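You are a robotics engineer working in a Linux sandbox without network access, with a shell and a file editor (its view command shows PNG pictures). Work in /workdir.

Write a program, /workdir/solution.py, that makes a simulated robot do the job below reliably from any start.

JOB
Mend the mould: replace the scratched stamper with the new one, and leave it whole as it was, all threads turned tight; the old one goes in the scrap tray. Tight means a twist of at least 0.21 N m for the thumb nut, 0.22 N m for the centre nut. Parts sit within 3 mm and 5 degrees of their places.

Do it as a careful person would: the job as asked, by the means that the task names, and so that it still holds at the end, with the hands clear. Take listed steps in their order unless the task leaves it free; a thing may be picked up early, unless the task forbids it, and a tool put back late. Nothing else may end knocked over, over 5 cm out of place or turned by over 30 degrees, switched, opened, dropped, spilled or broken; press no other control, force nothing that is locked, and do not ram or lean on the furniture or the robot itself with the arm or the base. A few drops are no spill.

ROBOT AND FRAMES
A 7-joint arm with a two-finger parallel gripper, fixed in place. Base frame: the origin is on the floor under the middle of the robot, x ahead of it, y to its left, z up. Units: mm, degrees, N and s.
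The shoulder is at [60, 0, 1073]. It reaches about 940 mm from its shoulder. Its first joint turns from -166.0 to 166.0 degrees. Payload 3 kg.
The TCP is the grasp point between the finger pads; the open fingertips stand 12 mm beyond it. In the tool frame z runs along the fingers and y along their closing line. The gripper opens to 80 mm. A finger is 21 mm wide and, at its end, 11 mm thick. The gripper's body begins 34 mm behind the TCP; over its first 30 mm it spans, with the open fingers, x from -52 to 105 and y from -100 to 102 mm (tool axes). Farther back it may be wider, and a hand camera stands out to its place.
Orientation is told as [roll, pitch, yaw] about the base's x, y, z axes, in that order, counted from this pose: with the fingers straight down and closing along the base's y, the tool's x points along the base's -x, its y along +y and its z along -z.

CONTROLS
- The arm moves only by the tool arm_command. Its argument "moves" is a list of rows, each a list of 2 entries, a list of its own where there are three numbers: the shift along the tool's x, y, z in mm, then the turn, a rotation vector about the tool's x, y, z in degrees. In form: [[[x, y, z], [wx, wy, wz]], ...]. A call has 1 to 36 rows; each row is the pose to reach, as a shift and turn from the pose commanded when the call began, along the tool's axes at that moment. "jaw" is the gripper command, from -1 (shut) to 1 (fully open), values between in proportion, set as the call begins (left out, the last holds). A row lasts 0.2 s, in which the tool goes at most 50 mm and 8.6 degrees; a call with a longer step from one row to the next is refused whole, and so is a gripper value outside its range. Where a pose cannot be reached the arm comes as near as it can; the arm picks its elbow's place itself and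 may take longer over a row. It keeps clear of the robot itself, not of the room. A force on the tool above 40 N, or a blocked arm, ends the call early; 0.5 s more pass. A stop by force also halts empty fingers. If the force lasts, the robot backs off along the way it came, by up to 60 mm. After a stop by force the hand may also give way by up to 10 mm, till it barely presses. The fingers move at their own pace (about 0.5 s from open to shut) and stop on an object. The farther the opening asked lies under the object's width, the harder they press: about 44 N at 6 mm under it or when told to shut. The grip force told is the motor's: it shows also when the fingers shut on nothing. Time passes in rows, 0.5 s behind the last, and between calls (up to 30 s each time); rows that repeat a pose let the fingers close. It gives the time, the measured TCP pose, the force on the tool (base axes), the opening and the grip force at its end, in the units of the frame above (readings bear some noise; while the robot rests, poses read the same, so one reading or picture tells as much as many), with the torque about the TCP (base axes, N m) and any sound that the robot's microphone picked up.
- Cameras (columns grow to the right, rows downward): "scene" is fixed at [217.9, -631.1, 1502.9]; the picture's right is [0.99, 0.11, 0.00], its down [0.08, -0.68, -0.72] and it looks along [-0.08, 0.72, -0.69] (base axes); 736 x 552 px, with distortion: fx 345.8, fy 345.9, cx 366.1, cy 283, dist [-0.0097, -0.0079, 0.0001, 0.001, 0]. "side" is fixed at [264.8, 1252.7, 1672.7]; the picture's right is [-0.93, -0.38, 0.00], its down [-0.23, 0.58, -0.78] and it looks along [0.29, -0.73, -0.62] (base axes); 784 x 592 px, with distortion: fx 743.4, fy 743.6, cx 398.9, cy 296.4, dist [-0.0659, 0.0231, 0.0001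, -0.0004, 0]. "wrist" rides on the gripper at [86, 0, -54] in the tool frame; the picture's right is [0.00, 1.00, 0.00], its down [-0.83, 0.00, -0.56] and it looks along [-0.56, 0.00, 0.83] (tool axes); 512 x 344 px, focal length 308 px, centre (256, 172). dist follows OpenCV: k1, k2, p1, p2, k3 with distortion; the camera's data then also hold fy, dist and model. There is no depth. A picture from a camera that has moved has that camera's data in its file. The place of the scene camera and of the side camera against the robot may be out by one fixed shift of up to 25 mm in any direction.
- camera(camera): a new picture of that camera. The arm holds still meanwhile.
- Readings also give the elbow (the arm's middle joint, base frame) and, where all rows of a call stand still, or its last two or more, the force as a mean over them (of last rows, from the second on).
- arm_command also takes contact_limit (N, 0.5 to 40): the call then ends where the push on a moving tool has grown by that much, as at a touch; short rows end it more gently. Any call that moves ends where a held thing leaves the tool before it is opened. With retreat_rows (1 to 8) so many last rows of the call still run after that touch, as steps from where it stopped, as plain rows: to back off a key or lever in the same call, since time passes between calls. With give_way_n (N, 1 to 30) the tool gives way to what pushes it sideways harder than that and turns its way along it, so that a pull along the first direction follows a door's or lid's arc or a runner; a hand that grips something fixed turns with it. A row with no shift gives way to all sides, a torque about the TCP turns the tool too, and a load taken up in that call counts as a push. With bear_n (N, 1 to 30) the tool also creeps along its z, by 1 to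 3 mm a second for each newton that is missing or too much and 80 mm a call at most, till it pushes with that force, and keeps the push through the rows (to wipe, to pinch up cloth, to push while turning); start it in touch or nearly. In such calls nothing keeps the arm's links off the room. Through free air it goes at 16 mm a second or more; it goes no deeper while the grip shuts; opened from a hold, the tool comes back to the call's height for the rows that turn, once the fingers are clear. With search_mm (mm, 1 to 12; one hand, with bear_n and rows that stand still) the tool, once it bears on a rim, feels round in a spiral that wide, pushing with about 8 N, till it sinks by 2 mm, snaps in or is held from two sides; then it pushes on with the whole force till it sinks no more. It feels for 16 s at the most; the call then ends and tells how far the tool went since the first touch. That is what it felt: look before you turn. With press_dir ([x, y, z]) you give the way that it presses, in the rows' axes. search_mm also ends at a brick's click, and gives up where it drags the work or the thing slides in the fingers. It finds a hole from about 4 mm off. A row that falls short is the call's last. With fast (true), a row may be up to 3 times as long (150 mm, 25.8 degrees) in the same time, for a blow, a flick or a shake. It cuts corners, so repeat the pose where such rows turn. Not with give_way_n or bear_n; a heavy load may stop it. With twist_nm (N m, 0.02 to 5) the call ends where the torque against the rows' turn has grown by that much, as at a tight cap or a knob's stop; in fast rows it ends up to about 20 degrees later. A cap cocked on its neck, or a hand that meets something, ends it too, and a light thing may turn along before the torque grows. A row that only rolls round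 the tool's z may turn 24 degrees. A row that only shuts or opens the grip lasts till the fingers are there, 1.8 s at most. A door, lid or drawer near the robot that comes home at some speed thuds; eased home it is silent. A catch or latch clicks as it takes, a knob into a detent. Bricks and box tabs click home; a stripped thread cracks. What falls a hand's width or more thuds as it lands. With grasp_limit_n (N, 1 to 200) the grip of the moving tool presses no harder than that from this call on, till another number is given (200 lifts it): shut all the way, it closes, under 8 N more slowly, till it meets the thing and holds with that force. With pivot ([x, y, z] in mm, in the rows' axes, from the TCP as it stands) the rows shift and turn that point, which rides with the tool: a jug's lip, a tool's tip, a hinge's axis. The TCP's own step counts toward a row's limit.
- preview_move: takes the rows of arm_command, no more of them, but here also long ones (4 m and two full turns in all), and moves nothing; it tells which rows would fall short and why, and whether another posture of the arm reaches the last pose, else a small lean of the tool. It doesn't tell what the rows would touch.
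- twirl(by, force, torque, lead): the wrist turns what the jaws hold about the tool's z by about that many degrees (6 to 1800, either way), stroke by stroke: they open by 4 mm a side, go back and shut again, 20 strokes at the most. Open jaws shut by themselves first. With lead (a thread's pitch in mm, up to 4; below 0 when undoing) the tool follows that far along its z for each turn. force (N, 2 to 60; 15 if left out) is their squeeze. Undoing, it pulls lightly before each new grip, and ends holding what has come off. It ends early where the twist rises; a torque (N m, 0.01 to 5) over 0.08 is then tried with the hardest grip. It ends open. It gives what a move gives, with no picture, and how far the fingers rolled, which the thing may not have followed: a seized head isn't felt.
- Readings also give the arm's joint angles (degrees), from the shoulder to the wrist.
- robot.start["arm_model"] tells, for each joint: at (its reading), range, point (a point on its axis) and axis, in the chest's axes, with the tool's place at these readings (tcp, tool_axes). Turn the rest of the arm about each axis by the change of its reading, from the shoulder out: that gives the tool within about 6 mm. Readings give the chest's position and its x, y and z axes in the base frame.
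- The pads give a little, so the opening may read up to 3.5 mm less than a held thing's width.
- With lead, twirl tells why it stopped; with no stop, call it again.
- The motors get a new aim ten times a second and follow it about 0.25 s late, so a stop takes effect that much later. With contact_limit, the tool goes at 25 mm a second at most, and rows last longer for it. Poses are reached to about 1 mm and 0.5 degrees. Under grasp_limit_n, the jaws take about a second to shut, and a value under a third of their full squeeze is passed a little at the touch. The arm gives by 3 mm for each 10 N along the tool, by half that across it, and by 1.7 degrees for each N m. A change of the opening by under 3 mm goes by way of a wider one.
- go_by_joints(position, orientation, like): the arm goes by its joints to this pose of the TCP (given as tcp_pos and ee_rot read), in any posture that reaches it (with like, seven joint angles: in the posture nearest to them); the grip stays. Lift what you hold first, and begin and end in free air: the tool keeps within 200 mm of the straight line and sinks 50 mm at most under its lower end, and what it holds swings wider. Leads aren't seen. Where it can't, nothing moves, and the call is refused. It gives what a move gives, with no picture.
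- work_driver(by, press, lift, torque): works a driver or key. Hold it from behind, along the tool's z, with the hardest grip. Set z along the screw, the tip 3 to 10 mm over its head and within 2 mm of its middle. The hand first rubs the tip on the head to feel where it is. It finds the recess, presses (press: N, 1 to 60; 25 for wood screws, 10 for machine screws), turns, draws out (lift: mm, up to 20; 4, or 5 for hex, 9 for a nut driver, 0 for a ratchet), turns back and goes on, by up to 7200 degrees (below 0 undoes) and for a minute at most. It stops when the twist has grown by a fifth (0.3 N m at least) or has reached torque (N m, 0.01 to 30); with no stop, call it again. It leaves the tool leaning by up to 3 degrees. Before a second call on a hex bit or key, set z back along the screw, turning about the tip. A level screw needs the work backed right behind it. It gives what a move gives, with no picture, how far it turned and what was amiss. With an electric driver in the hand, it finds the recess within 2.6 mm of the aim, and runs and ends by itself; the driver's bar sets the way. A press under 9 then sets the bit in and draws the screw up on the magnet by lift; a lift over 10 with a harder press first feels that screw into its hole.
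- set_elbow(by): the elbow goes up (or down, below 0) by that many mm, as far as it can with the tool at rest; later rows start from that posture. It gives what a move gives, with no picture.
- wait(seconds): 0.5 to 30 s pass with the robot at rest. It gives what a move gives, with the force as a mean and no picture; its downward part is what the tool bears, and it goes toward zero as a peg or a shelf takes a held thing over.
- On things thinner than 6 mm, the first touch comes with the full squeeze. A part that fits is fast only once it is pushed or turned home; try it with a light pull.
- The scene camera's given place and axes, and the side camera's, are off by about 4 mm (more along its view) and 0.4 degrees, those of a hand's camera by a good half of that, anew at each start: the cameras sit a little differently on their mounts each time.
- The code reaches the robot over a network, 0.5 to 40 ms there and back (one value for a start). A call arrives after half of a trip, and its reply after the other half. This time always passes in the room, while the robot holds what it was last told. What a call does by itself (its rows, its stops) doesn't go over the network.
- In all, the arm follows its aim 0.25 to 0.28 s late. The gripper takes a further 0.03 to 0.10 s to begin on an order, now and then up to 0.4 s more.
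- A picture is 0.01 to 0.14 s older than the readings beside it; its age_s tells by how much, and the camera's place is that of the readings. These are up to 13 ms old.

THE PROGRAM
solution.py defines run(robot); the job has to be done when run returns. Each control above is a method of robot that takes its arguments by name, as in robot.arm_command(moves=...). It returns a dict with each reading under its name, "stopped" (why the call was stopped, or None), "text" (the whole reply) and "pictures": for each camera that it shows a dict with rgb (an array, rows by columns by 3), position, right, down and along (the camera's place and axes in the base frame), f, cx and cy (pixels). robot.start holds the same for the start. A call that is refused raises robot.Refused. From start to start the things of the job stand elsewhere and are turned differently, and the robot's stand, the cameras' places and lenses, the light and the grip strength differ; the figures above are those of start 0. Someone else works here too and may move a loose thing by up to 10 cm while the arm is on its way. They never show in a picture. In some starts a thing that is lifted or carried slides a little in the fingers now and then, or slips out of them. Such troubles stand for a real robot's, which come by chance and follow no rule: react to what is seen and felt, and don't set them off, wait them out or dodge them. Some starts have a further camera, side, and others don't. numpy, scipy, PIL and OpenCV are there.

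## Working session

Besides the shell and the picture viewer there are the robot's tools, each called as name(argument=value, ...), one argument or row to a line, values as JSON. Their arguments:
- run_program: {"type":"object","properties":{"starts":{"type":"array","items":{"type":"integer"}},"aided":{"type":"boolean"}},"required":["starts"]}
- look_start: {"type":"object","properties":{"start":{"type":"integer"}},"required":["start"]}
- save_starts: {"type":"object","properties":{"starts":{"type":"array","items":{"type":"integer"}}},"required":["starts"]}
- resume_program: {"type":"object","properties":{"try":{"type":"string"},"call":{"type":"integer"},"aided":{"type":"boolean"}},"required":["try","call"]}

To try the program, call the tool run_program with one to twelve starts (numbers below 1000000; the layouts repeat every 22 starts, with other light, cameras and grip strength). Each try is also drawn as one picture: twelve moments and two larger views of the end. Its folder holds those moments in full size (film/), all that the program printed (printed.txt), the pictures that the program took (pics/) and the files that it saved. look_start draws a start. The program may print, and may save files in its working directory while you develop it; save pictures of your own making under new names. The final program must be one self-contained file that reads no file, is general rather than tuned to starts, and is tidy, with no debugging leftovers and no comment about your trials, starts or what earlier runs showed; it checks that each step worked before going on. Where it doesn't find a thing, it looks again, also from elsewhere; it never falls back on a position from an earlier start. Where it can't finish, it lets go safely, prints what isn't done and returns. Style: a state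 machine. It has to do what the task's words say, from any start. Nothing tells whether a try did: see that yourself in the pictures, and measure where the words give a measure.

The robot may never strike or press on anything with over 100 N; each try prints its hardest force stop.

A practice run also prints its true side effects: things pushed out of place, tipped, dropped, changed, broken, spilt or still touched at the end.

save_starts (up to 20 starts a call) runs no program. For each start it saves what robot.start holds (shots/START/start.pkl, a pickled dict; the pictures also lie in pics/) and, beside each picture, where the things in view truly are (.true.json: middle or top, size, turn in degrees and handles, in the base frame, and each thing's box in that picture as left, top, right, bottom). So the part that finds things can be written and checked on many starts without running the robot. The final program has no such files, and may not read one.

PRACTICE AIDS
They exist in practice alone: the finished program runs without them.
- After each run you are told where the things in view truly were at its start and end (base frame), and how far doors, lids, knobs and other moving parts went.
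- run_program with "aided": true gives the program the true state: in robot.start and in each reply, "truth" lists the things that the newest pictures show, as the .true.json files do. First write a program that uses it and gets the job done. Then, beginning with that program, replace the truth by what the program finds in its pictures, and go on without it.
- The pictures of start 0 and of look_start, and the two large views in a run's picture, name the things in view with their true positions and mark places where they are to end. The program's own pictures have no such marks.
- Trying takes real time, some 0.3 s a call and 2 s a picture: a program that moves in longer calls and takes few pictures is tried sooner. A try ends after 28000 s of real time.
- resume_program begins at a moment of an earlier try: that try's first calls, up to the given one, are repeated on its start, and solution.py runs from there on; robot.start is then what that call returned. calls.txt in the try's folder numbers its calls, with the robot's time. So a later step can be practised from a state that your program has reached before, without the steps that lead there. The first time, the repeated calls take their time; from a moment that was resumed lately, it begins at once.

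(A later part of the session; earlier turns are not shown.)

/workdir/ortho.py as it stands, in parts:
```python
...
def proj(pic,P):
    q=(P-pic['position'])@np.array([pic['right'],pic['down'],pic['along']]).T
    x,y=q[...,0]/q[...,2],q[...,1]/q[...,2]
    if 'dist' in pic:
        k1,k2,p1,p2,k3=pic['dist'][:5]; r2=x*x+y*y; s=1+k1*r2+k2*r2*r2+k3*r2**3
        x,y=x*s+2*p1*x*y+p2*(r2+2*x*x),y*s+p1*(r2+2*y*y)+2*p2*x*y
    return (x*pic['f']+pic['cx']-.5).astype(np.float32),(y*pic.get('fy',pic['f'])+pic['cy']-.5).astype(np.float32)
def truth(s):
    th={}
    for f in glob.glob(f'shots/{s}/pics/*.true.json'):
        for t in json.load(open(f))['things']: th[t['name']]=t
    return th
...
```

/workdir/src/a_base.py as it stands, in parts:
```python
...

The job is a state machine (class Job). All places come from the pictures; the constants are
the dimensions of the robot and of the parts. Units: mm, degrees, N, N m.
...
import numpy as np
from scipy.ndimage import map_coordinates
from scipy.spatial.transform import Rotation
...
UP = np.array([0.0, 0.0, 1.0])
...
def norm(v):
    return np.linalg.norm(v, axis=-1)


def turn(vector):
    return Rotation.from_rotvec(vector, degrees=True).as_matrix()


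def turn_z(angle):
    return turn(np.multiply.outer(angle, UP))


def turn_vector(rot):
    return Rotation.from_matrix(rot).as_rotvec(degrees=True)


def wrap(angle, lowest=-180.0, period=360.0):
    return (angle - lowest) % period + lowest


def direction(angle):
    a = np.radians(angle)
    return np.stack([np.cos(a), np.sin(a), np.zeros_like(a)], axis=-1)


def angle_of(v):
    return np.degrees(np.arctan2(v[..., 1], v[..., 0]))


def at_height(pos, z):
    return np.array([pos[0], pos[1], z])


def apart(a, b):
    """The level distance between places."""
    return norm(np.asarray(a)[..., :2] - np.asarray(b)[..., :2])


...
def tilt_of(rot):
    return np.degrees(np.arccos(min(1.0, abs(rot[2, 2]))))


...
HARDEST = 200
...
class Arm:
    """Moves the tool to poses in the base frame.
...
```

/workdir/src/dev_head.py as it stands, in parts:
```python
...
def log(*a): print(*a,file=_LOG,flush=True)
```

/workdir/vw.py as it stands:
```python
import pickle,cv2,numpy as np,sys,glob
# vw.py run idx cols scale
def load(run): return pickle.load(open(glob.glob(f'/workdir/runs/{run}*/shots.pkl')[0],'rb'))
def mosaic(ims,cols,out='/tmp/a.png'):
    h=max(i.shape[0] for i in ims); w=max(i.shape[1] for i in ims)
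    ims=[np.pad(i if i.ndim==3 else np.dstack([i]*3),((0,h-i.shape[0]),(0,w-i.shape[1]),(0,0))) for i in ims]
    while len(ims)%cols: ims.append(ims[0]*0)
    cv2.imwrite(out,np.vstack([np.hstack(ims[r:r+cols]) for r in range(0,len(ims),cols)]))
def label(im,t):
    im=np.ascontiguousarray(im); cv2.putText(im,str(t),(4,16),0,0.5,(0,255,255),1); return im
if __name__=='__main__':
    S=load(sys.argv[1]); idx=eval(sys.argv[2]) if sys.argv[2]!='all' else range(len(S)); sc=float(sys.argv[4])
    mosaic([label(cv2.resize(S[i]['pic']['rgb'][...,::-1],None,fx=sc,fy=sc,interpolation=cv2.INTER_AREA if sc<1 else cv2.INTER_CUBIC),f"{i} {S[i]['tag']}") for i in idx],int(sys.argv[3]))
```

```bash
cd /workdir && cat > src/b_parts.py <<'E'

# ---------------------------------------------------------------- the parts

def circle(radius, count, z=0.0, at=(0.0, 0.0)):
    return radius * direction(np.arange(count) * 360.0 / count) + [at[0], at[1], z]


def grid(centre, half, step):
    """Level places in a square round a centre, as rows by columns by 3."""
    ticks = np.arange(-half, half + step / 2, step)
    x, y = np.meshgrid(ticks, ticks, indexing="ij")
    return np.stack([x, y, np.zeros_like(x)], axis=-1) + centre


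class Shape:
    """What a camera sees of a rigid thing: its round edges, and spots of known colour.

    A rim is (radius, z, face, wall, centre): face is 1 for a top edge and -1 for a bottom edge;
    wall is 1 for an outer wall, -1 for a wide bore, and 0 for a narrow one that hides its wall.
    """

    def __init__(self, rims, spots):
        points, outward, faces, walls = [], [], [], []
        for radius, z, face, wall, at in rims:
            count = 3 * int(5.4 * np.sqrt(radius))
            points.append(circle(radius, count, z, at))
            outward.append(circle(1.0, count))
            faces.append(np.full(count, face))
            walls.append(np.full(count, wall))
        self.points, outward = np.vstack(points), np.vstack(outward)
        self.tangents = np.cross(UP, outward)
        self.faces = np.concatenate(faces)[:, None] * UP
        self.walls = np.concatenate(walls)[:, None] * outward
        self.spots = spots
        self.size = max(rim[0] for rim in rims)


def rims_of(bore, radius, bottom, top, at=(0.0, 0.0), both_faces=True):
    inner_wall = -1 if bore > 2 * (top - bottom) else 0
    rims = [(radius, top, 1, 1, at), (bore, top, 1, inner_wall, at)]
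    if both_faces:
        rims += [(radius, bottom, -1, 1, at), (bore, bottom, -1, inner_wall, at)]
    return rims


@dataclass(eq=False)
class Kind:
    """A kind of part. Its frame has the origin at its middle and z along its axis."""
    name: str
    height: float
    tubes: list         # its solid, as (bore radius, radius, bottom, top)
    shape: Shape
    width: float        # between the fingers
    grip_at: float      # the TCP's height over its middle
    squeeze: float = HARDEST

    def __post_init__(self):
        self.radius = max(tube[1] for tube in self.tubes)
        self.small = self.radius < 30.0
        self.surface = np.vstack([circle(r, int(5 * r) + 1, z)
                                  for bore, radius, bottom, top in self.tubes
                                  for r in np.linspace(bore, radius, int((radius - bore) / 1.2) + 2)
                                  for z in (np.linspace(bottom, top, 9) if r == radius else (bottom, top))])


def plain_kind(name, bore, radius, height, colour, grip_at, squeeze=HARDEST):
    half = height / 2
    spots = np.vstack([circle(radius - 3.0, 8, z) for z in (2.0 - half, half - 2.0)])
    return Kind(name, height, [(bore, radius, -half, half)],
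                Shape(rims_of(bore, radius, -half, half), [(colour, spots)]), 2 * radius, grip_at, squeeze)


STUD_CIRCLE, STUD_RADIUS, STUD_TOP, CENTRE_STUD_TOP = 104.0, 4.0, 31.0, 25.0    # over the mould's face
STUD_ANGLES = (0.0, 120.0, 240.0)
STUDS = [STUD_CIRCLE * direction(angle) for angle in STUD_ANGLES]
MOULD_RADIUS, MOULD_HEIGHT, BOSS_RADIUS, BOSS_TOP = 118.0, 40.0, 9.5, 10.0
RING_INNER, RING_OUTER = 88.1, 117.3
RING_MIDDLE = (RING_INNER + RING_OUTER) / 2
TRAY_SIZE, TRAY_RIM, TRAY_FLOOR = (235.0, 225.0), 22.0, 4.0
PITCH = 1.25

THUMB_NUT = plain_kind("thumb nut", 4.2, 15.0, 16.0, "brass", 5.5)
CENTRE_NUT = plain_kind("centre nut", 4.2, 19.0, 16.0, "steel", 5.5)
WASHER = plain_kind("washer", 4.5, 12.0, 8.0, "black", 9.5, squeeze=35)
STAMPER = Kind("stamper", 13.0, [(16.0, 94.0, -6.5, -5.5), (11.0, 16.0, -6.5, 6.5)],
               Shape([(94.0, -5.5, 1, 0, (0, 0))] + rims_of(11.0, 16.0, -5.5, 6.5, both_faces=False),
                     [("steel", np.vstack([circle(45.0, 8, -5.5), circle(84.0, 24, -5.5)]))]), 32.0, 8.0)
RING = Kind("clamp ring", 10.0, [(RING_INNER, RING_OUTER, -5.0, 5.0)],
            Shape(rims_of(RING_INNER, RING_OUTER, -5.0, 5.0), [("blue", circle(RING_MIDDLE, 36, 5.0))]),
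            RING_OUTER - RING_INNER, 8.5)
HOLED_RING = Shape(rims_of(RING_INNER, RING_OUTER, -5.0, 5.0) + [(5.0, 5.0, 1, 0, stud) for stud in STUDS],
                   RING.shape.spots + [("black", np.array(STUDS) + 5.0 * UP)])

SEATS = {STAMPER: 6.5, RING: 6.0, WASHER: 15.0, THUMB_NUT: 27.0, CENTRE_NUT: 21.0}     # over the face
WHOLE_MOULD = Shape(
    rims_of(RING_INNER, RING_OUTER, 1.0, 11.0, both_faces=False)
    + rims_of(4.2, 19.0, 13.0, 29.0, both_faces=False)
    + [rim for stud in STUDS for rim in rims_of(4.2, 15.0, 19.0, 35.0, stud, both_faces=False)],
    [("blue", np.vstack([circle(RING_MIDDLE, 3, 11.0) @ turn_z(a) for a in range(25, 100, 14)])),
     ("brass", np.vstack([circle(9.0, 6, 33.0, stud) for stud in STUDS]))])
E
cat > src/c_vision.py <<'E'

# ---------------------------------------------------------------- seeing

def hand_points(width, step=4.0):
    """Points on the lower side of the hand in the tool frame: (fingertips, the rest)."""
    def sheet(xs, ys, z, step):
        x, y = np.meshgrid(*[np.linspace(lo, hi, int((hi - lo) / step) + 2) for lo, hi in (xs, ys)])
        half = np.stack([x.ravel(), y.ravel(), np.full(x.size, z)], axis=1)
        return np.vstack([half, half * [1, -1, 1]])

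    inner = width / 2
    tips = [sheet((-10.5, 10.5), (inner, inner + out), z, step) for out, z in ((11, 12), (13, 3), (14, -6))]
    rest = [sheet((-11, 11), (inner + 14, inner + out), z, 2 * step) for out, z in ((21, -14), (28, -24))]
    rest += [sheet(xs, (0, y), z, 2 * step) for xs, y, z in (
        ((-22, 22), 102, -34), ((-32, 32), 102, -60), ((-53, -22), 18, -42), ((66, 108), 22, -44),
        ((32, 66), 22, -60), ((-48, 48), 48, -105))]
    return np.vstack(tips), np.vstack(rest)


def ramp(value, start, end):
    return np.clip((value - start) / (end - start), 0.0, 1.0)


class View:
    """A picture with its camera, as maps of edges and of the parts' colours.

    bench is the bench top's (brightness, warmth), against which colours are told; hand is the
    tool's (position, rotation, opening) for a picture from the wrist.
    """

    def __init__(self, picture, bench, pos=None, axes=None, hand=None):
        self.picture, self.hand = picture, hand
        self.pos = np.array(picture["position"], float) if pos is None else pos
        self.axes = np.array([picture[k] for k in ("right", "down", "along")]).T if axes is None else axes
        self.focus = np.array([picture["f"], picture.get("fy", picture["f"])])
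        self.middle = np.array([picture["cx"], picture["cy"]]) - 0.5
        self.lens = np.r_[picture.get("dist", []), np.zeros(5)][:5]
        rgb = picture["rgb"].astype(np.float32)
        self.tone = cv2.GaussianBlur(np.sqrt(rgb), (0, 0), 0.7)
        self.clear = np.zeros(rgb.shape[:2], np.float32)
        self.clear[3:-3, 3:-3] = 1.0
        if hand:
            self.mask_fingers(*hand)
        red, green, blue = np.moveaxis(np.log(cv2.GaussianBlur(rgb, (0, 0), 1.0) + 2.0), 2, 0)
        self.light, self.warmth, self.green = np.exp(green), red - blue, green - (red + blue) / 2
        self.colours = self.sort_colours(self.light / bench[0], self.warmth - bench[1], self.green)
        self.fields = {}

    def mask_fingers(self, pos, rot, width):
        outline = [(x, width / 2 + out, z) for x in (-10.5, 10.5)
                   for out, z in ((0, 12), (12, 12), (0, -10), (15, -6), (30, -24), (10, -34), (38, -34))]
        for side in (1, -1):
            pixels = self.project(pos + (np.array(outline) * [1, side, 1]) @ rot.T)
            hull = cv2.convexHull(np.round(pixels).astype(np.int32))
            cv2.fillConvexPoly(self.clear, hull, 0.0)
            cv2.polylines(self.clear, [hull], True, 0.0, 9)

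    @staticmethod
    def sort_colours(light, warmth, green):
        plain = ramp(abs(green - 0.05), 0.16, 0.10)
        return {"bench": ramp(abs(warmth), 0.19, 0.11) * ramp(light, 0.42, 0.55) * ramp(light, 1.9, 1.6) * plain,
                "steel": ramp(warmth, 0.06, 0.16) * ramp(warmth, 0.72, 0.58) * ramp(light, 0.3, 0.42) * plain,
                "blue": ramp(warmth, -0.2, -0.36),
                "brass": ramp(warmth, 0.85, 1.15) * ramp(green, 0.1, 0.22) * ramp(green, 1.0, 0.8),
                "red": ramp(warmth, 0.7, 1.0) * ramp(green, -0.1, -0.22),
                "black": ramp(light, 0.52, 0.36) * ramp(warmth, -0.45, -0.3) * ramp(warmth, 1.0, 0.7)}

    def project(self, points):
        local = (points - self.pos) @ self.axes
        ahead = local[..., 2:] > 0.35 * norm(local)[..., None]
        flat = np.where(ahead, local[..., :2] / np.maximum(local[..., 2:], 1e-3), 9.0)
        if self.lens.any():
            k1, k2, p1, p2, k3 = self.lens
            x, y = flat[..., 0], flat[..., 1]
            r2 = np.minimum(x * x + y * y, 2.5)
            scale = 1 + r2 * (k1 + r2 * (k2 + r2 * k3))
            flat = np.stack([x * scale + 2 * p1 * x * y + p2 * (r2 + 2 * x * x),
                             y * scale + 2 * p2 * x * y + p1 * (r2 + 2 * y * y)], axis=-1)
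        return flat * self.focus + self.middle

    @staticmethod
    def read(image, pixels):
        """The nearest pixels' values; outside of the picture, those at its border."""
        rows = np.clip(pixels[..., 1] + 0.5, 0, image.shape[0] - 1).astype(np.intp)
        columns = np.clip(pixels[..., 0] + 0.5, 0, image.shape[1] - 1).astype(np.intp)
        return image[rows, columns]

    def colour_at(self, colour, points):
        """How much these places have a colour, and whether they are in the picture."""
        pixels = self.project(points)
        seen = self.read(self.clear, pixels)
        return self.read(self.colours[colour], pixels) * seen, seen

    def edge_field(self, blur):
        """The edges' strength (0 to 1) and doubled direction as complex numbers."""
        if blur not in self.fields:
            dx, dy = (cv2.Sobel(self.tone, cv2.CV_32F, *order, scale=0.125) for order in ((1, 0), (0, 1)))
            xx, yy, xy = (dx * dx).sum(2), (dy * dy).sum(2), (dx * dy).sum(2)
            field = np.dstack([yy - xx, -2 * xy]) * (self.clear / (xx + yy + 0.05))[..., None]
            if blur:
                field = cv2.GaussianBlur(field, (0, 0), blur) * np.hypot(1.0, blur / 1.5)
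            self.fields[blur] = field[..., 0] + 1j * field[..., 1]
        return self.fields[blur]

    def outline(self, shape, pos, rot, every=1):
        """A shape's edges at poses: pixels, directions as complex numbers, and weights.

        An edge against the background counts in full, one between two seen surfaces less.
        """
        points = shape.points[::every]
        eye = np.einsum("...i,...ij->...j", self.pos - pos, rot)
        face, wall = (eye @ side[::every].T > (points * side[::every]).sum(1) for side in (shape.faces, shape.walls))
        weight = np.where(face & wall, 0.35, face | wall)
        pixels, beside = (self.project(pos[..., None, :] + p @ np.swapaxes(rot, -1, -2))
                          for p in (points, points + 0.1 * shape.tangents[::every]))
        along = (beside - pixels) @ [1.0, 1j] + 1e-9
        return pixels, along / abs(along), weight

    def match(self, shape, pos, rot, blur=0.0):
        """How well a shape at poses agrees with the picture: (edges, colours, share in view)."""
        pixels, along, weight = self.outline(shape, pos, rot, every=3)
        seen = (weight * self.read(self.clear, pixels)).sum(-1)
        edges = (weight * (self.read(self.edge_field(blur), pixels) * np.conj(along) ** 2).real).sum(-1)
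        colours = 0.0
        for colour, spots in shape.spots:
            values, spots_seen = self.colour_at(colour, pos[..., None, :] + spots @ np.swapaxes(rot, -1, -2))
            colours = colours + values.sum(-1) / np.maximum(spots_seen.sum(-1), 1.0) / len(shape.spots)
        return edges / np.maximum(seen, 1.0), colours, seen / weight.sum(-1)

    def nearest_edges(self, pixels, normals, reach):
        """The way from pixels along normals to the edge near each, and whether there is one."""
        ticks = np.arange(-reach - 1.0, reach + 1.01, 0.25)
        samples = pixels[:, None] + ticks[:, None] * normals[:, None]
        profile = np.stack([map_coordinates(self.tone[..., k], [samples[..., 1], samples[..., 0]], order=1)
                            for k in range(3)], axis=-1)
        slope, ticks = norm(profile[:, 4:] - profile[:, :-4]), ticks[2:-2]
        peaks = np.zeros_like(slope)
        peaks[:, 1:-1] = slope[:, 1:-1] * (slope[:, 1:-1] >= np.maximum(slope[:, 2:], slope[:, :-2]))
        best = np.argmax(peaks * np.exp(-(ticks / reach) ** 2), axis=1)
        strength = peaks[np.arange(len(best)), best]
        share = np.clip(slope - 0.7 * strength[:, None], 0.0, None) * (abs(ticks - ticks[best, None]) < 1.1)
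        offset = (share * ticks).sum(1) / (share.sum(1) + 1e-9)
        clear = self.read(self.clear, samples[:, 0]) * self.read(self.clear, samples[:, -1])
        return offset, ramp(strength, 0.15, 0.45) * clear


def agreement(views, shape, pos, rot, blur=0.0, needs=0.6):
    """From 0 to 1, how well a shape at poses fits the pictures; needs is the share to be in view."""
    total = shown = 0.0
    for view in views:
        edges, colours, seen = view.match(shape, pos, rot, blur)
        seen = np.minimum(seen / needs, 1.0)
        total = total + seen * (0.35 * edges + 0.25 * colours + 0.4 * edges * colours)
        shown = shown + seen
    return total / np.maximum(shown, 0.5 + 0.5 * len(views))


def best_places(views, shape, places, count, gap, blur):
    """The places, this far apart, where an upright shape fits best, with their agreement."""
    tinted = sum(view.colour_at(shape.spots[0][0], places[:, None] + shape.spots[0][1][::4])[0].mean(1)
                 for view in views)
    places = places[np.argsort(-tinted)[:min(15000, np.count_nonzero(tinted > 0.2))]]
    if not len(places):
        return []
    scores = np.concatenate([agreement(views, shape, places[first:first + 1500], np.eye(3), blur)
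                             for first in range(0, len(places), 1500)])
    found = []
    while len(found) < count and scores.max() > 0.15:
        found.append((places[scores.argmax()], scores.max()))
        scores[apart(places, found[-1][0]) < gap] = 0.0
    return found


def search_pose(views, shape, pos, rot, shift, tilt, needs=0.6, count=600):
    """Looks round a pose for the one that fits best, by drawing ever closer guesses.

    shift (x, y, z) and tilt (about the shape's x, y, z) are how far off the pose may be.
    """
    rng = np.random.default_rng(0)
    spread = np.r_[shift, tilt].astype(float)
    guesses = rng.uniform(-1.0, 1.0, (3 * count, 6)) * spread * rng.uniform(0.3, 1.0, (3 * count, 1))
    guesses[0] = 0.0
    for blur in (4.0, 4.0, 3.0, 3.0, 2.0, 2.0, 2.0, 1.0, 1.0, 1.0):
        scores = agreement(views, shape, pos + guesses[:, :3], rot @ turn(guesses[:, 3:]), blur, needs)
        best = guesses[np.argsort(-scores)[:count // 15]]
        steps = best[rng.integers(len(best), size=count)] - best[rng.integers(len(best), size=count)]
        steps = steps * rng.uniform(0.1, 0.9, (count, 1)) + rng.normal(0.0, 0.12 * blur, (count, 6))
        guesses = np.clip(np.vstack([best, best[rng.integers(len(best), size=count)] + steps]), -spread, spread)
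    return pos + best[0, :3], rot @ turn(best[0, 3:])


def fit_edges(views, shape, poses, spread, reaches=(3.0, 2.0, 1.5, 1.5)):
    """Finds the numbers x for which a shape's edges lie on those in the pictures.

    poses(x) gives the shape's pose for each view; spread is how far each number may be from 0.
    """
    def outlines(x):
        return [view.outline(shape, *pose) for view, pose in zip(views, poses(x * spread))]

    x = np.zeros(len(spread))
    for reach in reaches:
        lines = outlines(x)
        normals = [np.stack([-along.imag, along.real], axis=1) for _, along, _ in lines]
        found = [view.nearest_edges(line[0], normal, reach) for view, line, normal in zip(views, lines, normals)]
        offset = np.concatenate([f[0] for f in found])
        weight = np.concatenate([f[1] * line[2] ** 2 for f, line in zip(found, lines)])
        slopes = np.stack([np.concatenate([((moved[0] - line[0]) * normal).sum(1) for moved, line, normal
                                           in zip(outlines(x + 1e-3 * unit), lines, normals)]) / 1e-3
                           for unit in np.eye(len(x))], axis=1)
        step = np.zeros(len(x))
        for scale in reach * np.array([1.0, 0.6, 0.4, 0.3, 0.3]):
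            robust = weight / (1.0 + ((offset - slopes @ step) / scale) ** 2)
            step = np.linalg.solve(slopes.T @ (robust[:, None] * slopes) + np.eye(len(x)),
                                   slopes.T @ (robust * offset) - x)
        x = x + step
    return x * spread


def fit_pose(views, shape, pos, rot, shift, tilt):
    """Refines a pose that is right to a few pixels; shift and tilt as for search_pose."""
    x = fit_edges(views, shape, lambda x: [(pos + x[:3], rot @ turn(x[3:]))] * len(views),
                  np.r_[shift, tilt] + 1e-3)
    return pos + x[:3], rot @ turn(x[3:])


def find_pose(views, shape, pos, rot, shift, tilt, needs=0.6):
    """The pose of a shape near a guess, and its agreement with the pictures."""
    pos, rot = search_pose(views, shape, pos, rot, shift, tilt, needs)
    pos, rot = fit_pose(views, shape, pos, rot, np.minimum(shift, 5.0), np.minimum(tilt, 5.0))
    return pos, rot, float(agreement(views, shape, pos, rot, 0.0, needs))


class Eye:
    """The wrist camera, whose seat on the hand is measured against the mould."""

    def __init__(self, robot, arm):
        self.robot, self.arm = robot, arm
        self.bench = (120.0, -0.11)
        picture = robot.start["pictures"].get("wrist") or robot.camera(camera="wrist")["pictures"]["wrist"]
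        start = View(picture, self.bench)
        self.offset = arm.rot.T @ (start.pos - arm.pos)
        self.axes = Rotation.from_matrix(arm.rot.T @ start.axes).as_matrix()

    def view(self, picture, hand):
        pos, rot, _ = hand
        return View(picture, self.bench, pos + rot @ self.offset, rot @ self.axes, hand)

    def again(self, views):
        return [self.view(view.picture, view.hand) for view in views]

    def shoot(self):
        picture = self.robot.camera(camera="wrist")["pictures"]["wrist"]
        return self.view(picture, (self.arm.pos, self.arm.rot, self.arm.width))

    def aim(self, target, rot, distance):
        """Where the TCP has to be for a target to lie in the middle over the fingers."""
        ray = self.axes @ [0.0, np.sin(np.radians(-7.0)), np.cos(np.radians(-7.0))]
        return target - rot @ (distance * ray + self.offset)

    def calibrate(self, views, pos, rot):
        """Fits the camera's seat and the mould's pose together, and gives the latter."""
        starts = [find_pose([view], WHOLE_MOULD, pos, rot, (7, 7, 7), (1, 1, 2))[:2] for view in views]

        def poses(x):
            """The mould's pose as each view's uncorrected camera would see it."""
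            found = []
            for view, error in zip(views, x[10:].reshape(-1, 6)):
                shift = view.hand[1] @ x[:3] + error[:3]
                back = turn(view.hand[1] @ x[3:6] + error[3:]).T
                found.append((view.pos + back @ (pos + x[6:9] - view.pos - shift), back @ turn_z(x[9]) @ rot))
            return found

        def misfit(x):
            return np.concatenate([x / spread] + [np.r_[(p - p0) / 0.5, turn_vector(r0.T @ r) / 0.5]
                                                  for (p, r), (p0, r0) in zip(poses(x), starts)])

        spread = np.r_[[3.0] * 3, [0.5] * 3, [10.0] * 3, 3.0, ([0.4] * 3 + [0.12] * 3) * len(views)]
        rough = least_squares(misfit, np.zeros(len(spread)), loss="soft_l1", max_nfev=15).x
        rough[10:] = 0.0
        x = rough + fit_edges(views, WHOLE_MOULD, lambda x: poses(rough + x), spread)
        self.offset, self.axes = self.offset + x[:3], turn(x[3:6]) @ self.axes
        return pos + x[6:9], turn_z(x[9]) @ rot
E
sed -i 's/^from scipy.ndimage import map_coordinates/from scipy.ndimage import map_coordinates\nfrom scipy.optimize import least_squares/' src/a_base.py
cat > lib.py <<'E'
import glob,pickle,types,sys,time
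src=''.join(open(f).read() for f in sorted(glob.glob('/workdir/src/[a-e]_*.py')))
exec(compile(src,'sol','exec'),globals())
from vw import load,mosaic,label
from ortho import truth
np.set_printoptions(precision=2,suppress=True,linewidth=220)
def fake_eye(s):
    st=pickle.load(open(f'/workdir/shots/{s}/start.pkl','rb')); r=types.SimpleNamespace(start=st); return Eye(r,Arm(r))
def draw(view,items,sc=1):
    im=cv2.resize(view.picture['rgb'][...,::-1],None,fx=sc,fy=sc,interpolation=cv2.INTER_CUBIC).copy()
    m=cv2.resize(view.clear,None,fx=sc,fy=sc)<.5; im[m]=im[m]*.6
    for shape,pos,rot in items:
        px,al,w=view.outline(shape,pos,rot)
        for p,k in zip(px,w):
            if k>0: cv2.circle(im,tuple(np.round((p+.5)*sc-.5).astype(int).tolist()),0,(0,255,0) if k==1 else (255,0,255),-1)
    return im
E
cat > t1.py <<'E'
from lib import *
ims=[]
for s in (0,4,6,7,9,21):
    eye=fake_eye(s); S=load(f'017_start{s}'); th=truth(s); C=at_height(th['centre nut']['centre'],780); yaw=th['centre nut']['yaw']+90
    V=[eye.view(x['pic'],(x['p'],x['R'],x['w'])) for x in S[:7]]
    t=time.process_time()
    p,r,sc=find_pose(V[:1],WHOLE_MOULD,C+[12,-15,10],turn_z(yaw+40),(30,30,30),(0,0,60)); t1=time.process_time()-t
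    o=eye.offset.copy()
    p2,r2=eye.calibrate(V,p,r); t2=time.process_time()-t
    V=eye.again(V)
    print(s,p-C,wrap(angle_of(r[:,0])-yaw,-60,120).round(2),round(sc,2),'|',p2-C,wrap(angle_of(r2[:,0])-yaw,-60,120).round(2),eye.offset,turn_vector(eye.axes@(turn([0,-34,0])@[[0,-1,0],[1,0,0],[0,0,1]]).T),np.array([agreement([v],WHOLE_MOULD,p2,r2) for v in V]),round(t1,1),round(t2,1))
    if s==9: ims=[draw(v,[(WHOLE_MOULD,p2,r2)],1.5) for v in V[1:5]]
mosaic(ims,2)
E
python3 t1.py
```

```text
0 [ 1.91 -0.22  0.67] -0.29 0.92 | [ 0.08 -0.25 -0.22] -0.05 [ 85.54   0.59 -55.58] [ 0.08  0.01 -0.04] [0.92 0.85 0.86 0.86 0.89 0.87 0.92] 0.7 6.4
4 [ 1.5   2.32 -2.37] -0.33 0.91 | [ 0.02 -0.45  0.68] -0.11 [ 87.33  -0.95 -57.5 ] [ 0.12 -0.18 -0.28] [0.89 0.86 0.91 0.91 0.81 0.86 0.9 ] 0.5 5.3
6 [ 0.86 -3.78 -1.61] 0.05 0.9 | [-0.81  0.48 -0.21] 0.09 [ 85.56   0.96 -54.9 ] [-0.28 -0.32 -0.14] [0.89 0.88 0.91 0.89 0.84 0.88 0.9 ] 0.6 6.2
7 [ 3.49  2.19 -5.98] 0.25 0.89 | [-0.04  0.07  0.06] 0.09 [ 87.29  -1.42 -57.99] [-0.03 -0.35 -0.05] [0.88 0.88 0.91 0.89 0.88 0.81 0.91] 0.6 5.6
9 [ 1.02  2.26 -2.48] 0.23 0.91 | [-0.37  0.19  1.22] -0.02 [ 88.08  -0.24 -58.46] [ 0.02 -0.12  0.1 ] [0.81 0.87 0.89 0.86 0.87 0.84 0.84] 0.6 5.5
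21 [ 1.56 -1.27  1.32] -0.02 0.91 | [ 0.16 -0.19 -0.06] 0.18 [ 84.73   0.15 -52.61] [-0.18  0.11 -0.03] [0.91 0.84 0.89 0.88 0.9  0.85 0.91] 0.5 5.3
```

View /tmp/a.png

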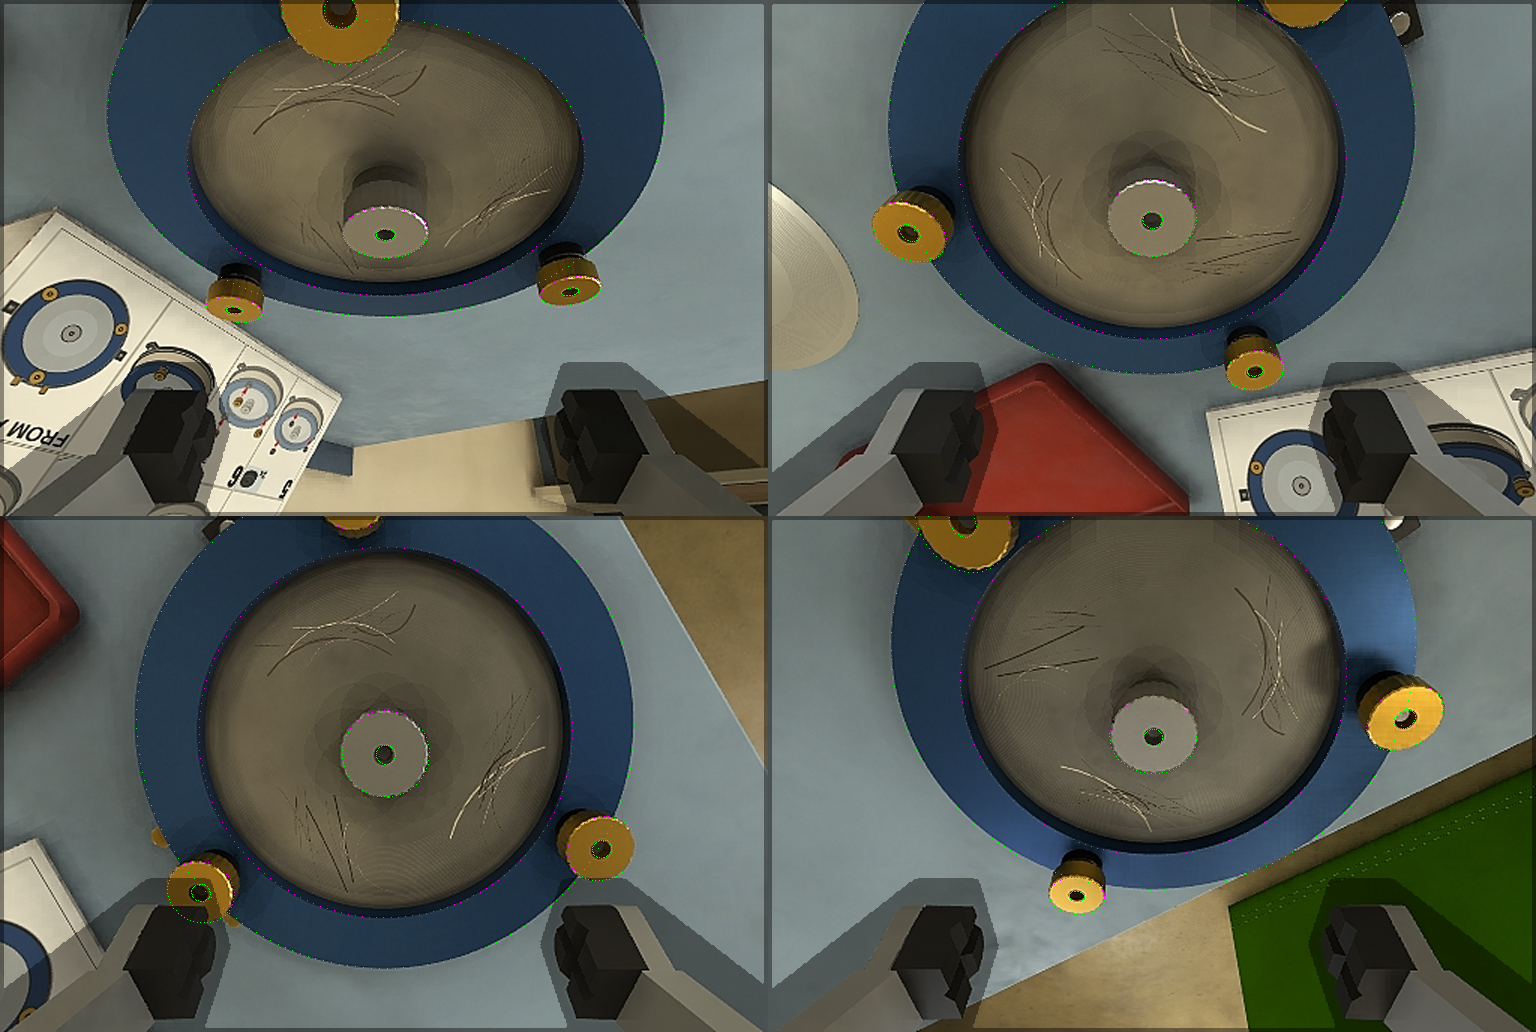

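```bash
cd /workdir && python3 - <<'E'
import re
s=open('src/c_vision.py').read()
s=s.replace("""for x in (-10.5, 10.5)
                   for out, z in ((0, 12), (12, 12), (0, -10), (15, -6), (30, -24), (10, -34), (38, -34))]""","""for x in (-9.0, 9.0)
                   for out, z in ((0, 11), (12, 11), (0, -10), (15, -6), (30, -24), (10, -34), (38, -34))]""").replace("True, 0.0, 9)","True, 0.0, 5)")
open('src/c_vision.py','w').write(s)
E
cat >> lib.py <<'E'
def cal_eye(s):
    import os
    eye=fake_eye(s); f=f'/tmp/eye{s}.pkl'
    if not os.path.exists(f):
        S=load(f'017_start{s}'); th=truth(s); C=at_height(th['centre nut']['centre'],780); yaw=th['centre nut']['yaw']+90
        eye.calibrate([eye.view(x['pic'],(x['p'],x['R'],x['w'])) for x in S[:7]],C,turn_z(yaw)); pickle.dump((eye.offset,eye.axes),open(f,'wb'))
    eye.offset,eye.axes=pickle.load(open(f,'rb')); return eye
KIND={'thumb nut':THUMB_NUT,'thick washer':WASHER,'centre nut':CENTRE_NUT,'stamper':STAMPER,'scratched stamper':STAMPER,'clamp ring':RING}
E
cat > t2.py <<'E'
from lib import *
ims=[]; eye=cal_eye(0)
for run in ('013_start0','014_start0'):
  for i,x in enumerate(load(run)):
    tag=x['tag']; w=x['read']['gripper_width']
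    if not tag.startswith(('held','low','parked','old in','down')): continue
    name=[k for k in KIND if tag.split(' ',1)[1].rstrip('2') in k or (k=='scratched stamper' and 'old' in tag)][0]; K=KIND[name]
    T=[t for t in x['truth'] if t['name']==name]
    if not T: continue
    t=min(T,key=lambda t:norm(np.array(t['centre'])-x['p'])); c=np.array(t['centre'],float)
    if apart(c,x['p'])>130: continue
    v=eye.view(x['pic'],(x['p'],x['R'],w)); sh=HOLED_RING if K is RING else K.shape
    t0=time.process_time(); r0=turn_z(t['yaw']+90) if K is RING else np.eye(3)
    held=not tag.startswith(('parked','old in'))
    p,r,sc=find_pose([v],sh,c+[2,-2,1],r0,(6,6,6),(6,6,5 if K is RING else 0),needs=.1 if held and not K.small else .5)
    print(run[:3],i,tag.ljust(20),p-c,(x['R'].T@(p-x['p'])),'tilt %.1f'%tilt_of(r),t['tilt'],'yaw %.1f'%wrap(angle_of(r[:,0])-90) if K is RING else '',t['yaw'],'sc %.2f'%sc,np.array(v.match(sh,p,r)),round(time.process_time()-t0,2))
    ims.append(label(draw(v,[(sh,p,r)],2)[(340 if held else 180):(688 if held else 528),330:700],f'{i} {tag}'))
mosaic(ims[:5]+ims[-15:],4)
E
python3 t2.py
```

```text
013 1 held thumb nut       [ 6.9   3.99 -4.09] [-8.01 -0.18  8.44] tilt 3.6 0  -13.0 sc 0.75 [0.67 1.   0.76] 0.24
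013 6 held washer          [ 1.53 -0.54 -1.47] [-1.16  0.14 11.12] tilt 0.8 0  -90.0 sc 0.97 [0.96 1.   0.77] 0.14
013 7 low thick washer     [ 2.18  0.18 -1.55] [-1.09  0.15 11.07] tilt 0.6 0  -90.0 sc 0.95 [0.94 0.99 0.77] 0.14
013 8 parked thick washer  [ 2.13  0.32 -0.21] [-2.21  0.31 54.57] tilt 2.9 0  -90.0 sc 0.88 [0.93 0.9  1.  ] 0.15
013 10 held thumb nut       [ 5.58  5.21 -5.56] [-9.01 -0.23 12.04] tilt 2.2 0  0.0 sc 0.74 [0.66 1.   0.88] 0.15
013 11 low thumb nut        [ 8.94  1.83 -5.05] [-8.97 -0.16 12.05] tilt 2.2 0  -45.0 sc 0.83 [0.78 1.   0.88] 0.16
013 12 parked thumb nut     [ 4.9  -0.07 -4.57] [-4.93 -0.07 54.58] tilt 0.9 0  -45.0 sc 0.85 [0.85 0.94 1.  ] 0.15
013 15 held washer          [ 2.27  0.1  -0.7 ] [-2.18  0.15 10.19] tilt 1.1 0  -90.0 sc 0.88 [0.84 0.99 0.77] 0.15
013 16 low thick washer     [ 3.17  0.16 -0.72] [-2.18  0.15 10.21] tilt 1.0 0  -90.0 sc 0.95 [0.94 1.   0.77] 0.15
013 17 parked thick washer  [ 2.88  0.08 -2.19] [-1.91  0.07 56.69] tilt 2.3 0  -90.0 sc 0.86 [0.88 0.92 1.  ] 0.15
013 19 held thumb nut       [ 6.02  4.18 -3.66] [-7.31  0.47 10.03] tilt 1.5 0  -91.0 sc 0.76 [0.68 1.   0.88] 0.16
013 20 low thumb nut        [ 6.61  0.37 -2.46] [-7.6   0.38 10.45] tilt 1.6 0  -127.0 sc 0.86 [0.82 1.   0.88] 0.15
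013 21 parked thumb nut     [ 3.56 -1.17 -3.76] [-4.56 -1.18 53.75] tilt 1.5 0  -127.0 sc 0.86 [0.85 0.95 1.  ] 0.16
013 24 held washer          [ 2.75  0.16 -1.61] [-3.79  0.13 12.15] tilt 0.5 0  -90.0 sc 0.95 [0.93 1.   0.83] 0.15
013 25 low thick washer     [ 0.73  1.12 -1.59] [-3.72  0.13 12.09] tilt 0.6 0  -90.0 sc 0.94 [0.92 1.   0.83] 0.15
013 26 parked thick washer  [ 1.14  0.94 -1.79] [-3.14  0.95 56.29] tilt 2.6 0  -90.0 sc 0.86 [0.89 0.91 1.  ] 0.15
014 7 held ring            [ 0.41 -1.29 -1.11] [  -0.28 -102.     13.81] tilt 2.9 2 yaw -89.4 -89.0 sc 0.52 [0.72 0.5  0.16] 0.54
014 8 held ring            [-0.17 -0.92  0.03] [  -0.94 -101.79   12.67] tilt 2.4 2 yaw -89.0 -89.0 sc 0.56 [0.78 0.5  0.16] 0.52
014 9 held ring            [-1.14 -1.72 -1.12] [  -0.95 -101.81   13.12] tilt 2.7 2 yaw -89.0 -89.0 sc 0.56 [0.78 0.5  0.16] 0.53
014 10 low ring             [-1.17 -0.73 -0.8 ] [  -0.96 -101.78   12.8 ] tilt 2.6 2 yaw -88.9 -89.0 sc 0.51 [0.72 0.48 0.16] 0.52
014 11 down ring            [-2.74 -0.51 -1.91] [  -2.26 -102.13    7.91] tilt 1.7 0 yaw -89.3 -89.0 sc 0.49 [0.69 0.47 0.16] 0.52
014 12 parked ring          [-1.34  0.49  0.43] [  -1.27 -103.09   54.49] tilt 0.4 0 yaw -88.7 -89.0 sc 0.37 [0.84 0.49 0.32] 0.52
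014 13 parked ring2         [-0.96  1.48  1.54] [-102.25   19.84  133.26] tilt 0.2 0 yaw -89.0 -89.0 sc 0.64 [0.79 0.64 0.88] 0.52
014 15 held centre nut      [ 0.31  1.12 -0.73] [-1.7   0.18  5.21] tilt 0.4 0  -3.0 sc 0.87 [0.82 1.   0.7 ] 0.16
014 16 low centre nut       [-0.11 -0.59 -1.07] [-1.87  0.39  5.09] tilt 2.5 0  -39.0 sc 0.66 [0.8  0.67 0.7 ] 0.15
014 17 parked centre nut    [ 1.41  0.42 -0.22] [-2.43  0.44 50.22] tilt 0.7 0  -39.0 sc 0.70 [0.79 0.75 1.  ] 0.16
014 20 held old             [-0.67  0.89  1.73] [-0.34  0.88  6.75] tilt 0.5 0  -90.0 sc 0.66 [0.54 1.   0.4 ] 0.2
014 21 held old             [ 0.87 -0.44  1.62] [-0.88 -0.45  6.86] tilt 0.3 0  -90.0 sc 0.67 [0.55 1.   0.38] 0.19
014 22 held old             [-0.78 -0.08  1.3 ] [-0.2   0.88  6.7 ] tilt 0.5 0  -90.0 sc 0.65 [0.53 1.   0.4 ] 0.2
014 23 old in tray          [-1.36 -0.58  1.82] [-18.62  -0.61  98.15] tilt 0.2 0  -90.0 sc 0.96 [0.95 1.   0.94] 0.19
```

View /tmp/a.png

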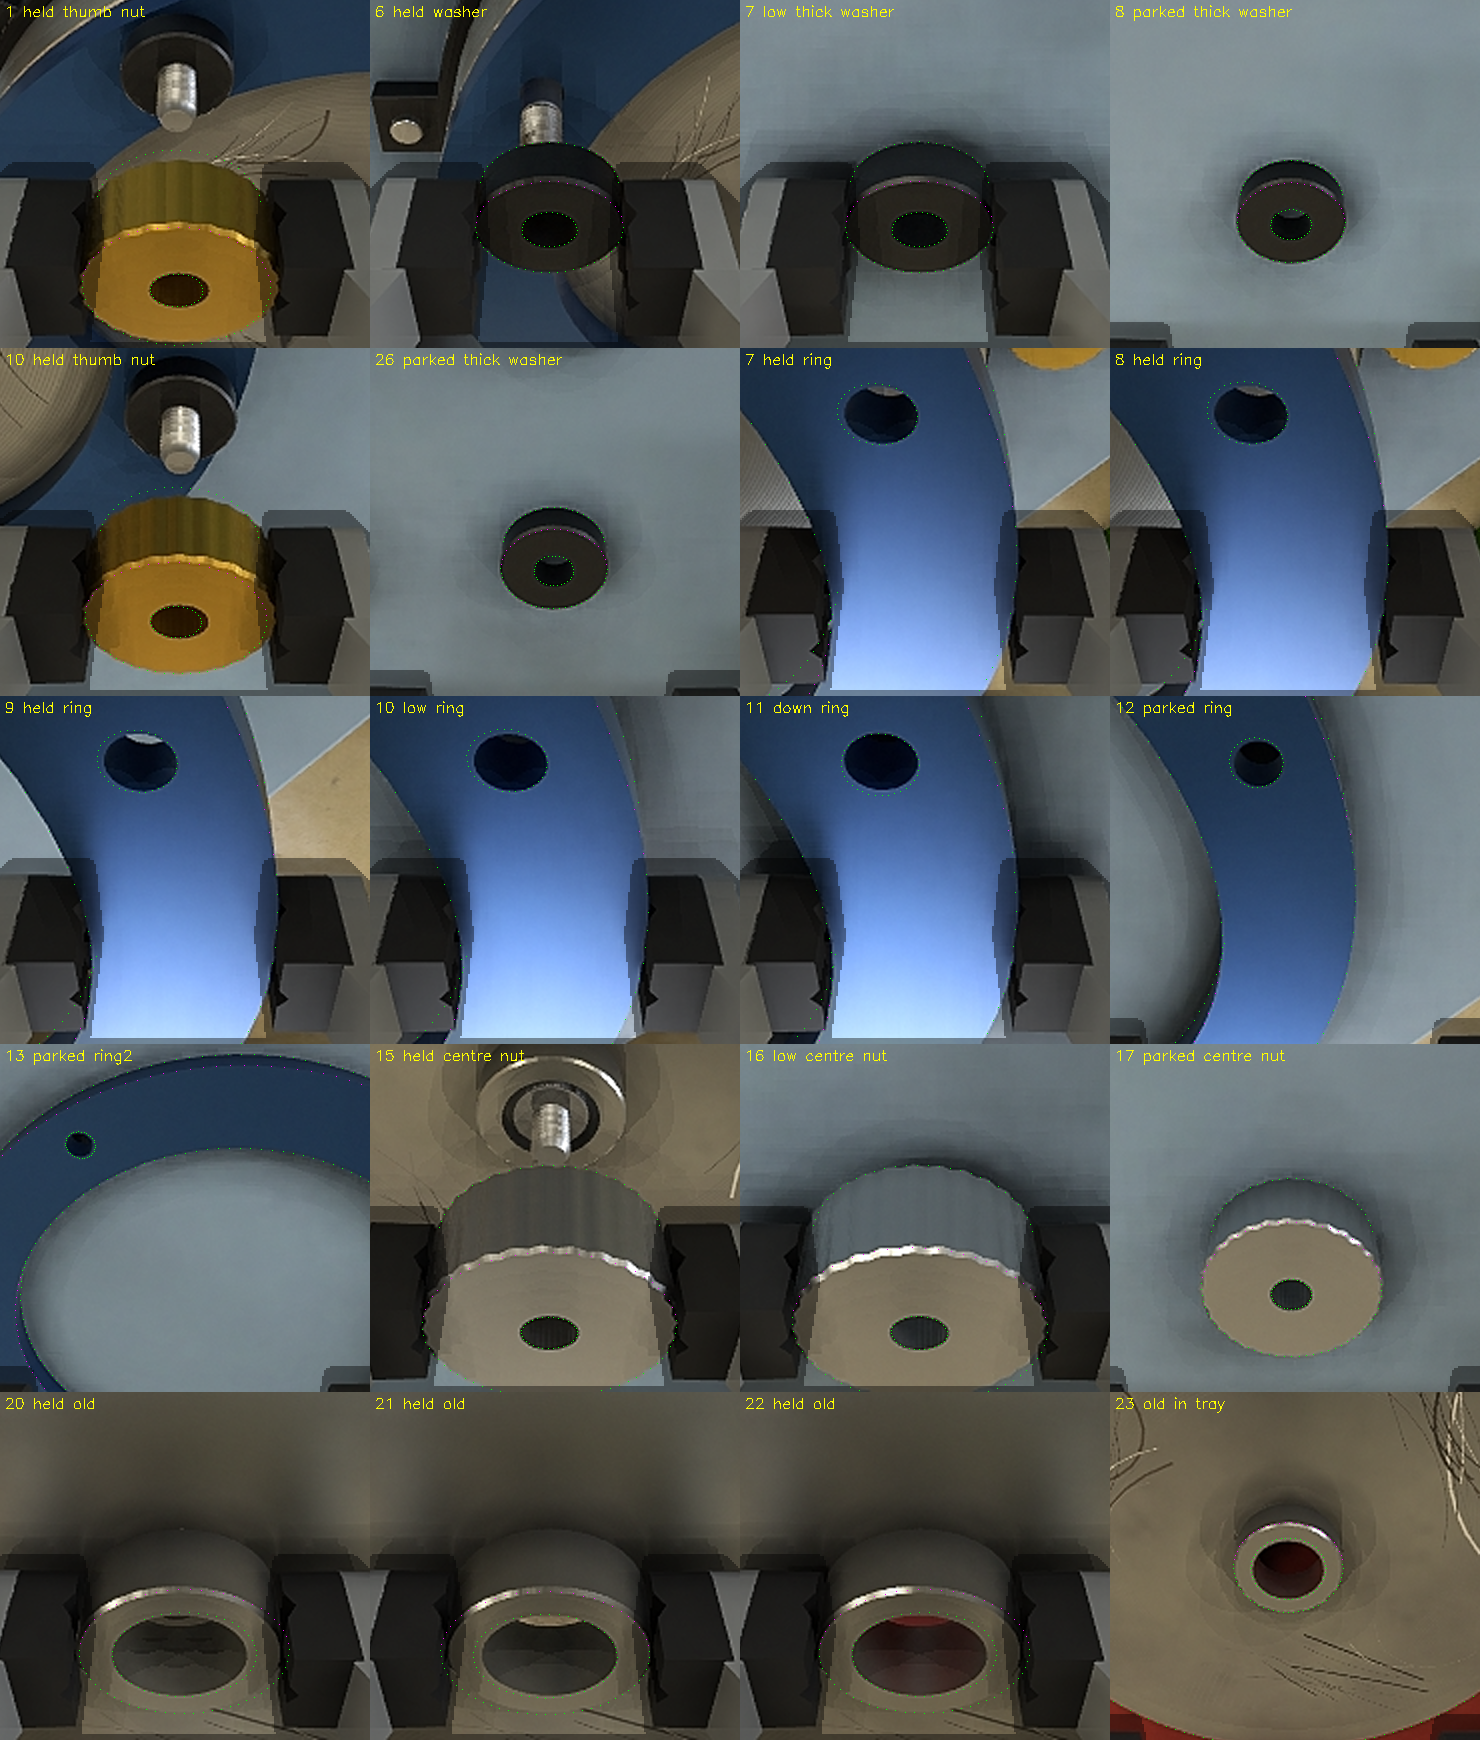

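```bash
cd /workdir && cat > t3.py <<'E'
from lib import *
eye=cal_eye(0)
def collect(name,skip=()):
    out=[]
    for run in ('013_start0','014_start0','015_start0'):
        for i,x in enumerate(load(run)):
            if x['tag'].startswith(skip): continue
            v=None
            for t in x['truth']:
                if KIND.get(t['name']) is not KIND[name] or t['tilt']>(0 if name!='clamp ring' else 3): continue
                c=np.array(t['centre'],float); v=v or eye.view(x['pic'],(x['p'],x['R'],x['read']['gripper_width']))
                if norm(c-v.pos)>260: continue
                if name=='stamper' : c[2]+=0.5
                r=turn_z(t['yaw']+90); e=v.match(KIND[name].shape,c,r,2.)
                if e[2]>(.5 if KIND[name].small else .1) and e[0]>.3: out.append((v,c,r,x['tag'],t['tilt']))
    return out
def fitdims(name,mk,d0,skip=(),ds=None):
    D=collect(name,skip); d=np.array(d0,float); E=np.zeros((len(D),6)); n=len(d)
    ds=np.ones(n)*2 if ds is None else np.array(ds,float)
    sig=np.array([[.5,.5,.5,2 if x[4] else .1,2 if x[4] else .1,.5] for x in D])
    def lines(d,E):
        sh=mk(d); return [v.outline(sh,c+e[:3],r@turn(e[3:])) for (v,c,r,*_),e in zip(D,E)]
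    for k,(v,c,r,*_) in enumerate(D):
        p,rr=search_pose([v],mk(d),c,r,(1.5,1.5,1.5),sig[k,3:]*1.5,.1,200); E[k]=np.r_[p-c,turn_vector(r.T@rr)]
    for reach in (4,3,3,2,2,1.5,1.5,1.5):
        L=lines(d,E); N=[np.stack([-a.imag,a.real],1) for _,a,_ in L]; F=[x[0].nearest_edges(l[0],nn,reach) for x,l,nn in zip(D,L,N)]
        off=np.concatenate([f[0] for f in F]); w=np.concatenate([f[1]*l[2]**2 for f,l in zip(F,L)]); m=len(F[0][0])
        diff=lambda L2:[((a[0]-b[0])*nn).sum(1)/1e-4 for a,b,nn in zip(L2,L,N)]
        J=np.zeros((len(off),n+6*len(D)))
        for k in range(n): J[:,k]=np.concatenate(diff(lines(d+1e-4*np.eye(n)[k],E)))
        for k in range(6):
            for i,col in enumerate(diff(lines(d,E+1e-4*np.eye(6)[k]))): J[i*m:(i+1)*m,n+6*i+k]=col
        P=np.r_[1/ds**2,1/sig.ravel()**2]; x=np.r_[d-d0,E.ravel()]; st=np.zeros(len(x))
        for sc in (1,.6,.4,.3,.3):
            rw=w/(1+((off-J@st)/sc/reach)**2); st=np.linalg.solve(J.T@(rw[:,None]*J)+np.diag(P),J.T@(rw*off)-P*x)
        d=d+st[:n]; E=E+st[n:].reshape(-1,6)
    print(name,len(D),d,'rms pos',E[:,:3].std(0),E[:,:3].mean(0),'res',np.median(abs(off[w>.5])).round(2))
    return D,d,E
class Sh(Shape):
    def __init__(s,rims,nom,spots):
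        Shape.__init__(s,[(n,)+tuple(r[1:]) for r,n in zip(rims,nom)],spots)
        s.points=np.vstack([circle(r[0],3*int(5.4*np.sqrt(n)),r[1],r[4]) for r,n in zip(rims,nom)])
O=(0,0)
def plain(K,h): return lambda d:Sh([(d[0],d[3],1,1,O),(d[1],h,1,0,O),(d[2],-h,-1,1,O)],[K.radius,4.2,K.radius],K.shape.spots)
if __name__=='__main__':
  fitdims('thumb nut',plain(THUMB_NUT,8),[14.3,4,14.3,8])
  fitdims('thick washer',plain(WASHER,4),[11.7,4.4,11.7,4],skip=('over thumb','held thumb','over washer','grip'))
  fitdims('centre nut',plain(CENTRE_NUT,8),[18.5,4.1,18.5,8])
  fitdims('stamper',lambda d:Sh([(d[0],-5.5,1,0,O),(d[1],d[3],1,1,O),(d[2],6.5,1,0,O)],[94,16,11],STAMPER.shape.spots),[94,15.7,10.5,6.5],skip=('over t','held t','over w','grip w','held w','ring','over r','at r','grip r','lift','held r','over c','carry'))
  fitdims('clamp ring',lambda d:Sh([(d[0],5,1,1,O),(d[1],5,1,-1,O),(d[2],-5,-1,1,O),(d[3],-5,-1,-1,O)]+[(d[4],5,1,0,s*d[5]/104) for s in STUDS],[117,88,117,88,5,5,5],RING.shape.spots),[117.3,88.1,117.3,88.1,4.5,104],skip=('over','grip','at ','lift','held t','held w','held c'))
E
python3 t3.py
```

```text
thumb nut 31 [14.97  4.35 12.9   7.48] rms pos [0.58 0.69 0.42] [-0.12 -0.14  0.32] res 0.21
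thick washer 35 [11.96  4.5  11.71  3.4 ] rms pos [0.58 0.63 0.63] [0.37 0.38 0.45] res 0.2
centre nut 9 [19.01  4.34 18.77  7.51] rms pos [0.66 0.57 0.61] [-0.11 -0.41 -0.04] res 0.19
stamper 10 [94.15 15.94 10.37  6.16] rms pos [0.59 0.69 0.67] [0.15 0.3  0.59] res 0.16
clamp ring 7 [117.88  88.67 117.89  88.55   4.56 104.83] rms pos [0.56 0.66 1.23] [-0.41 -0.5  -0.5 ] res 0.13
```

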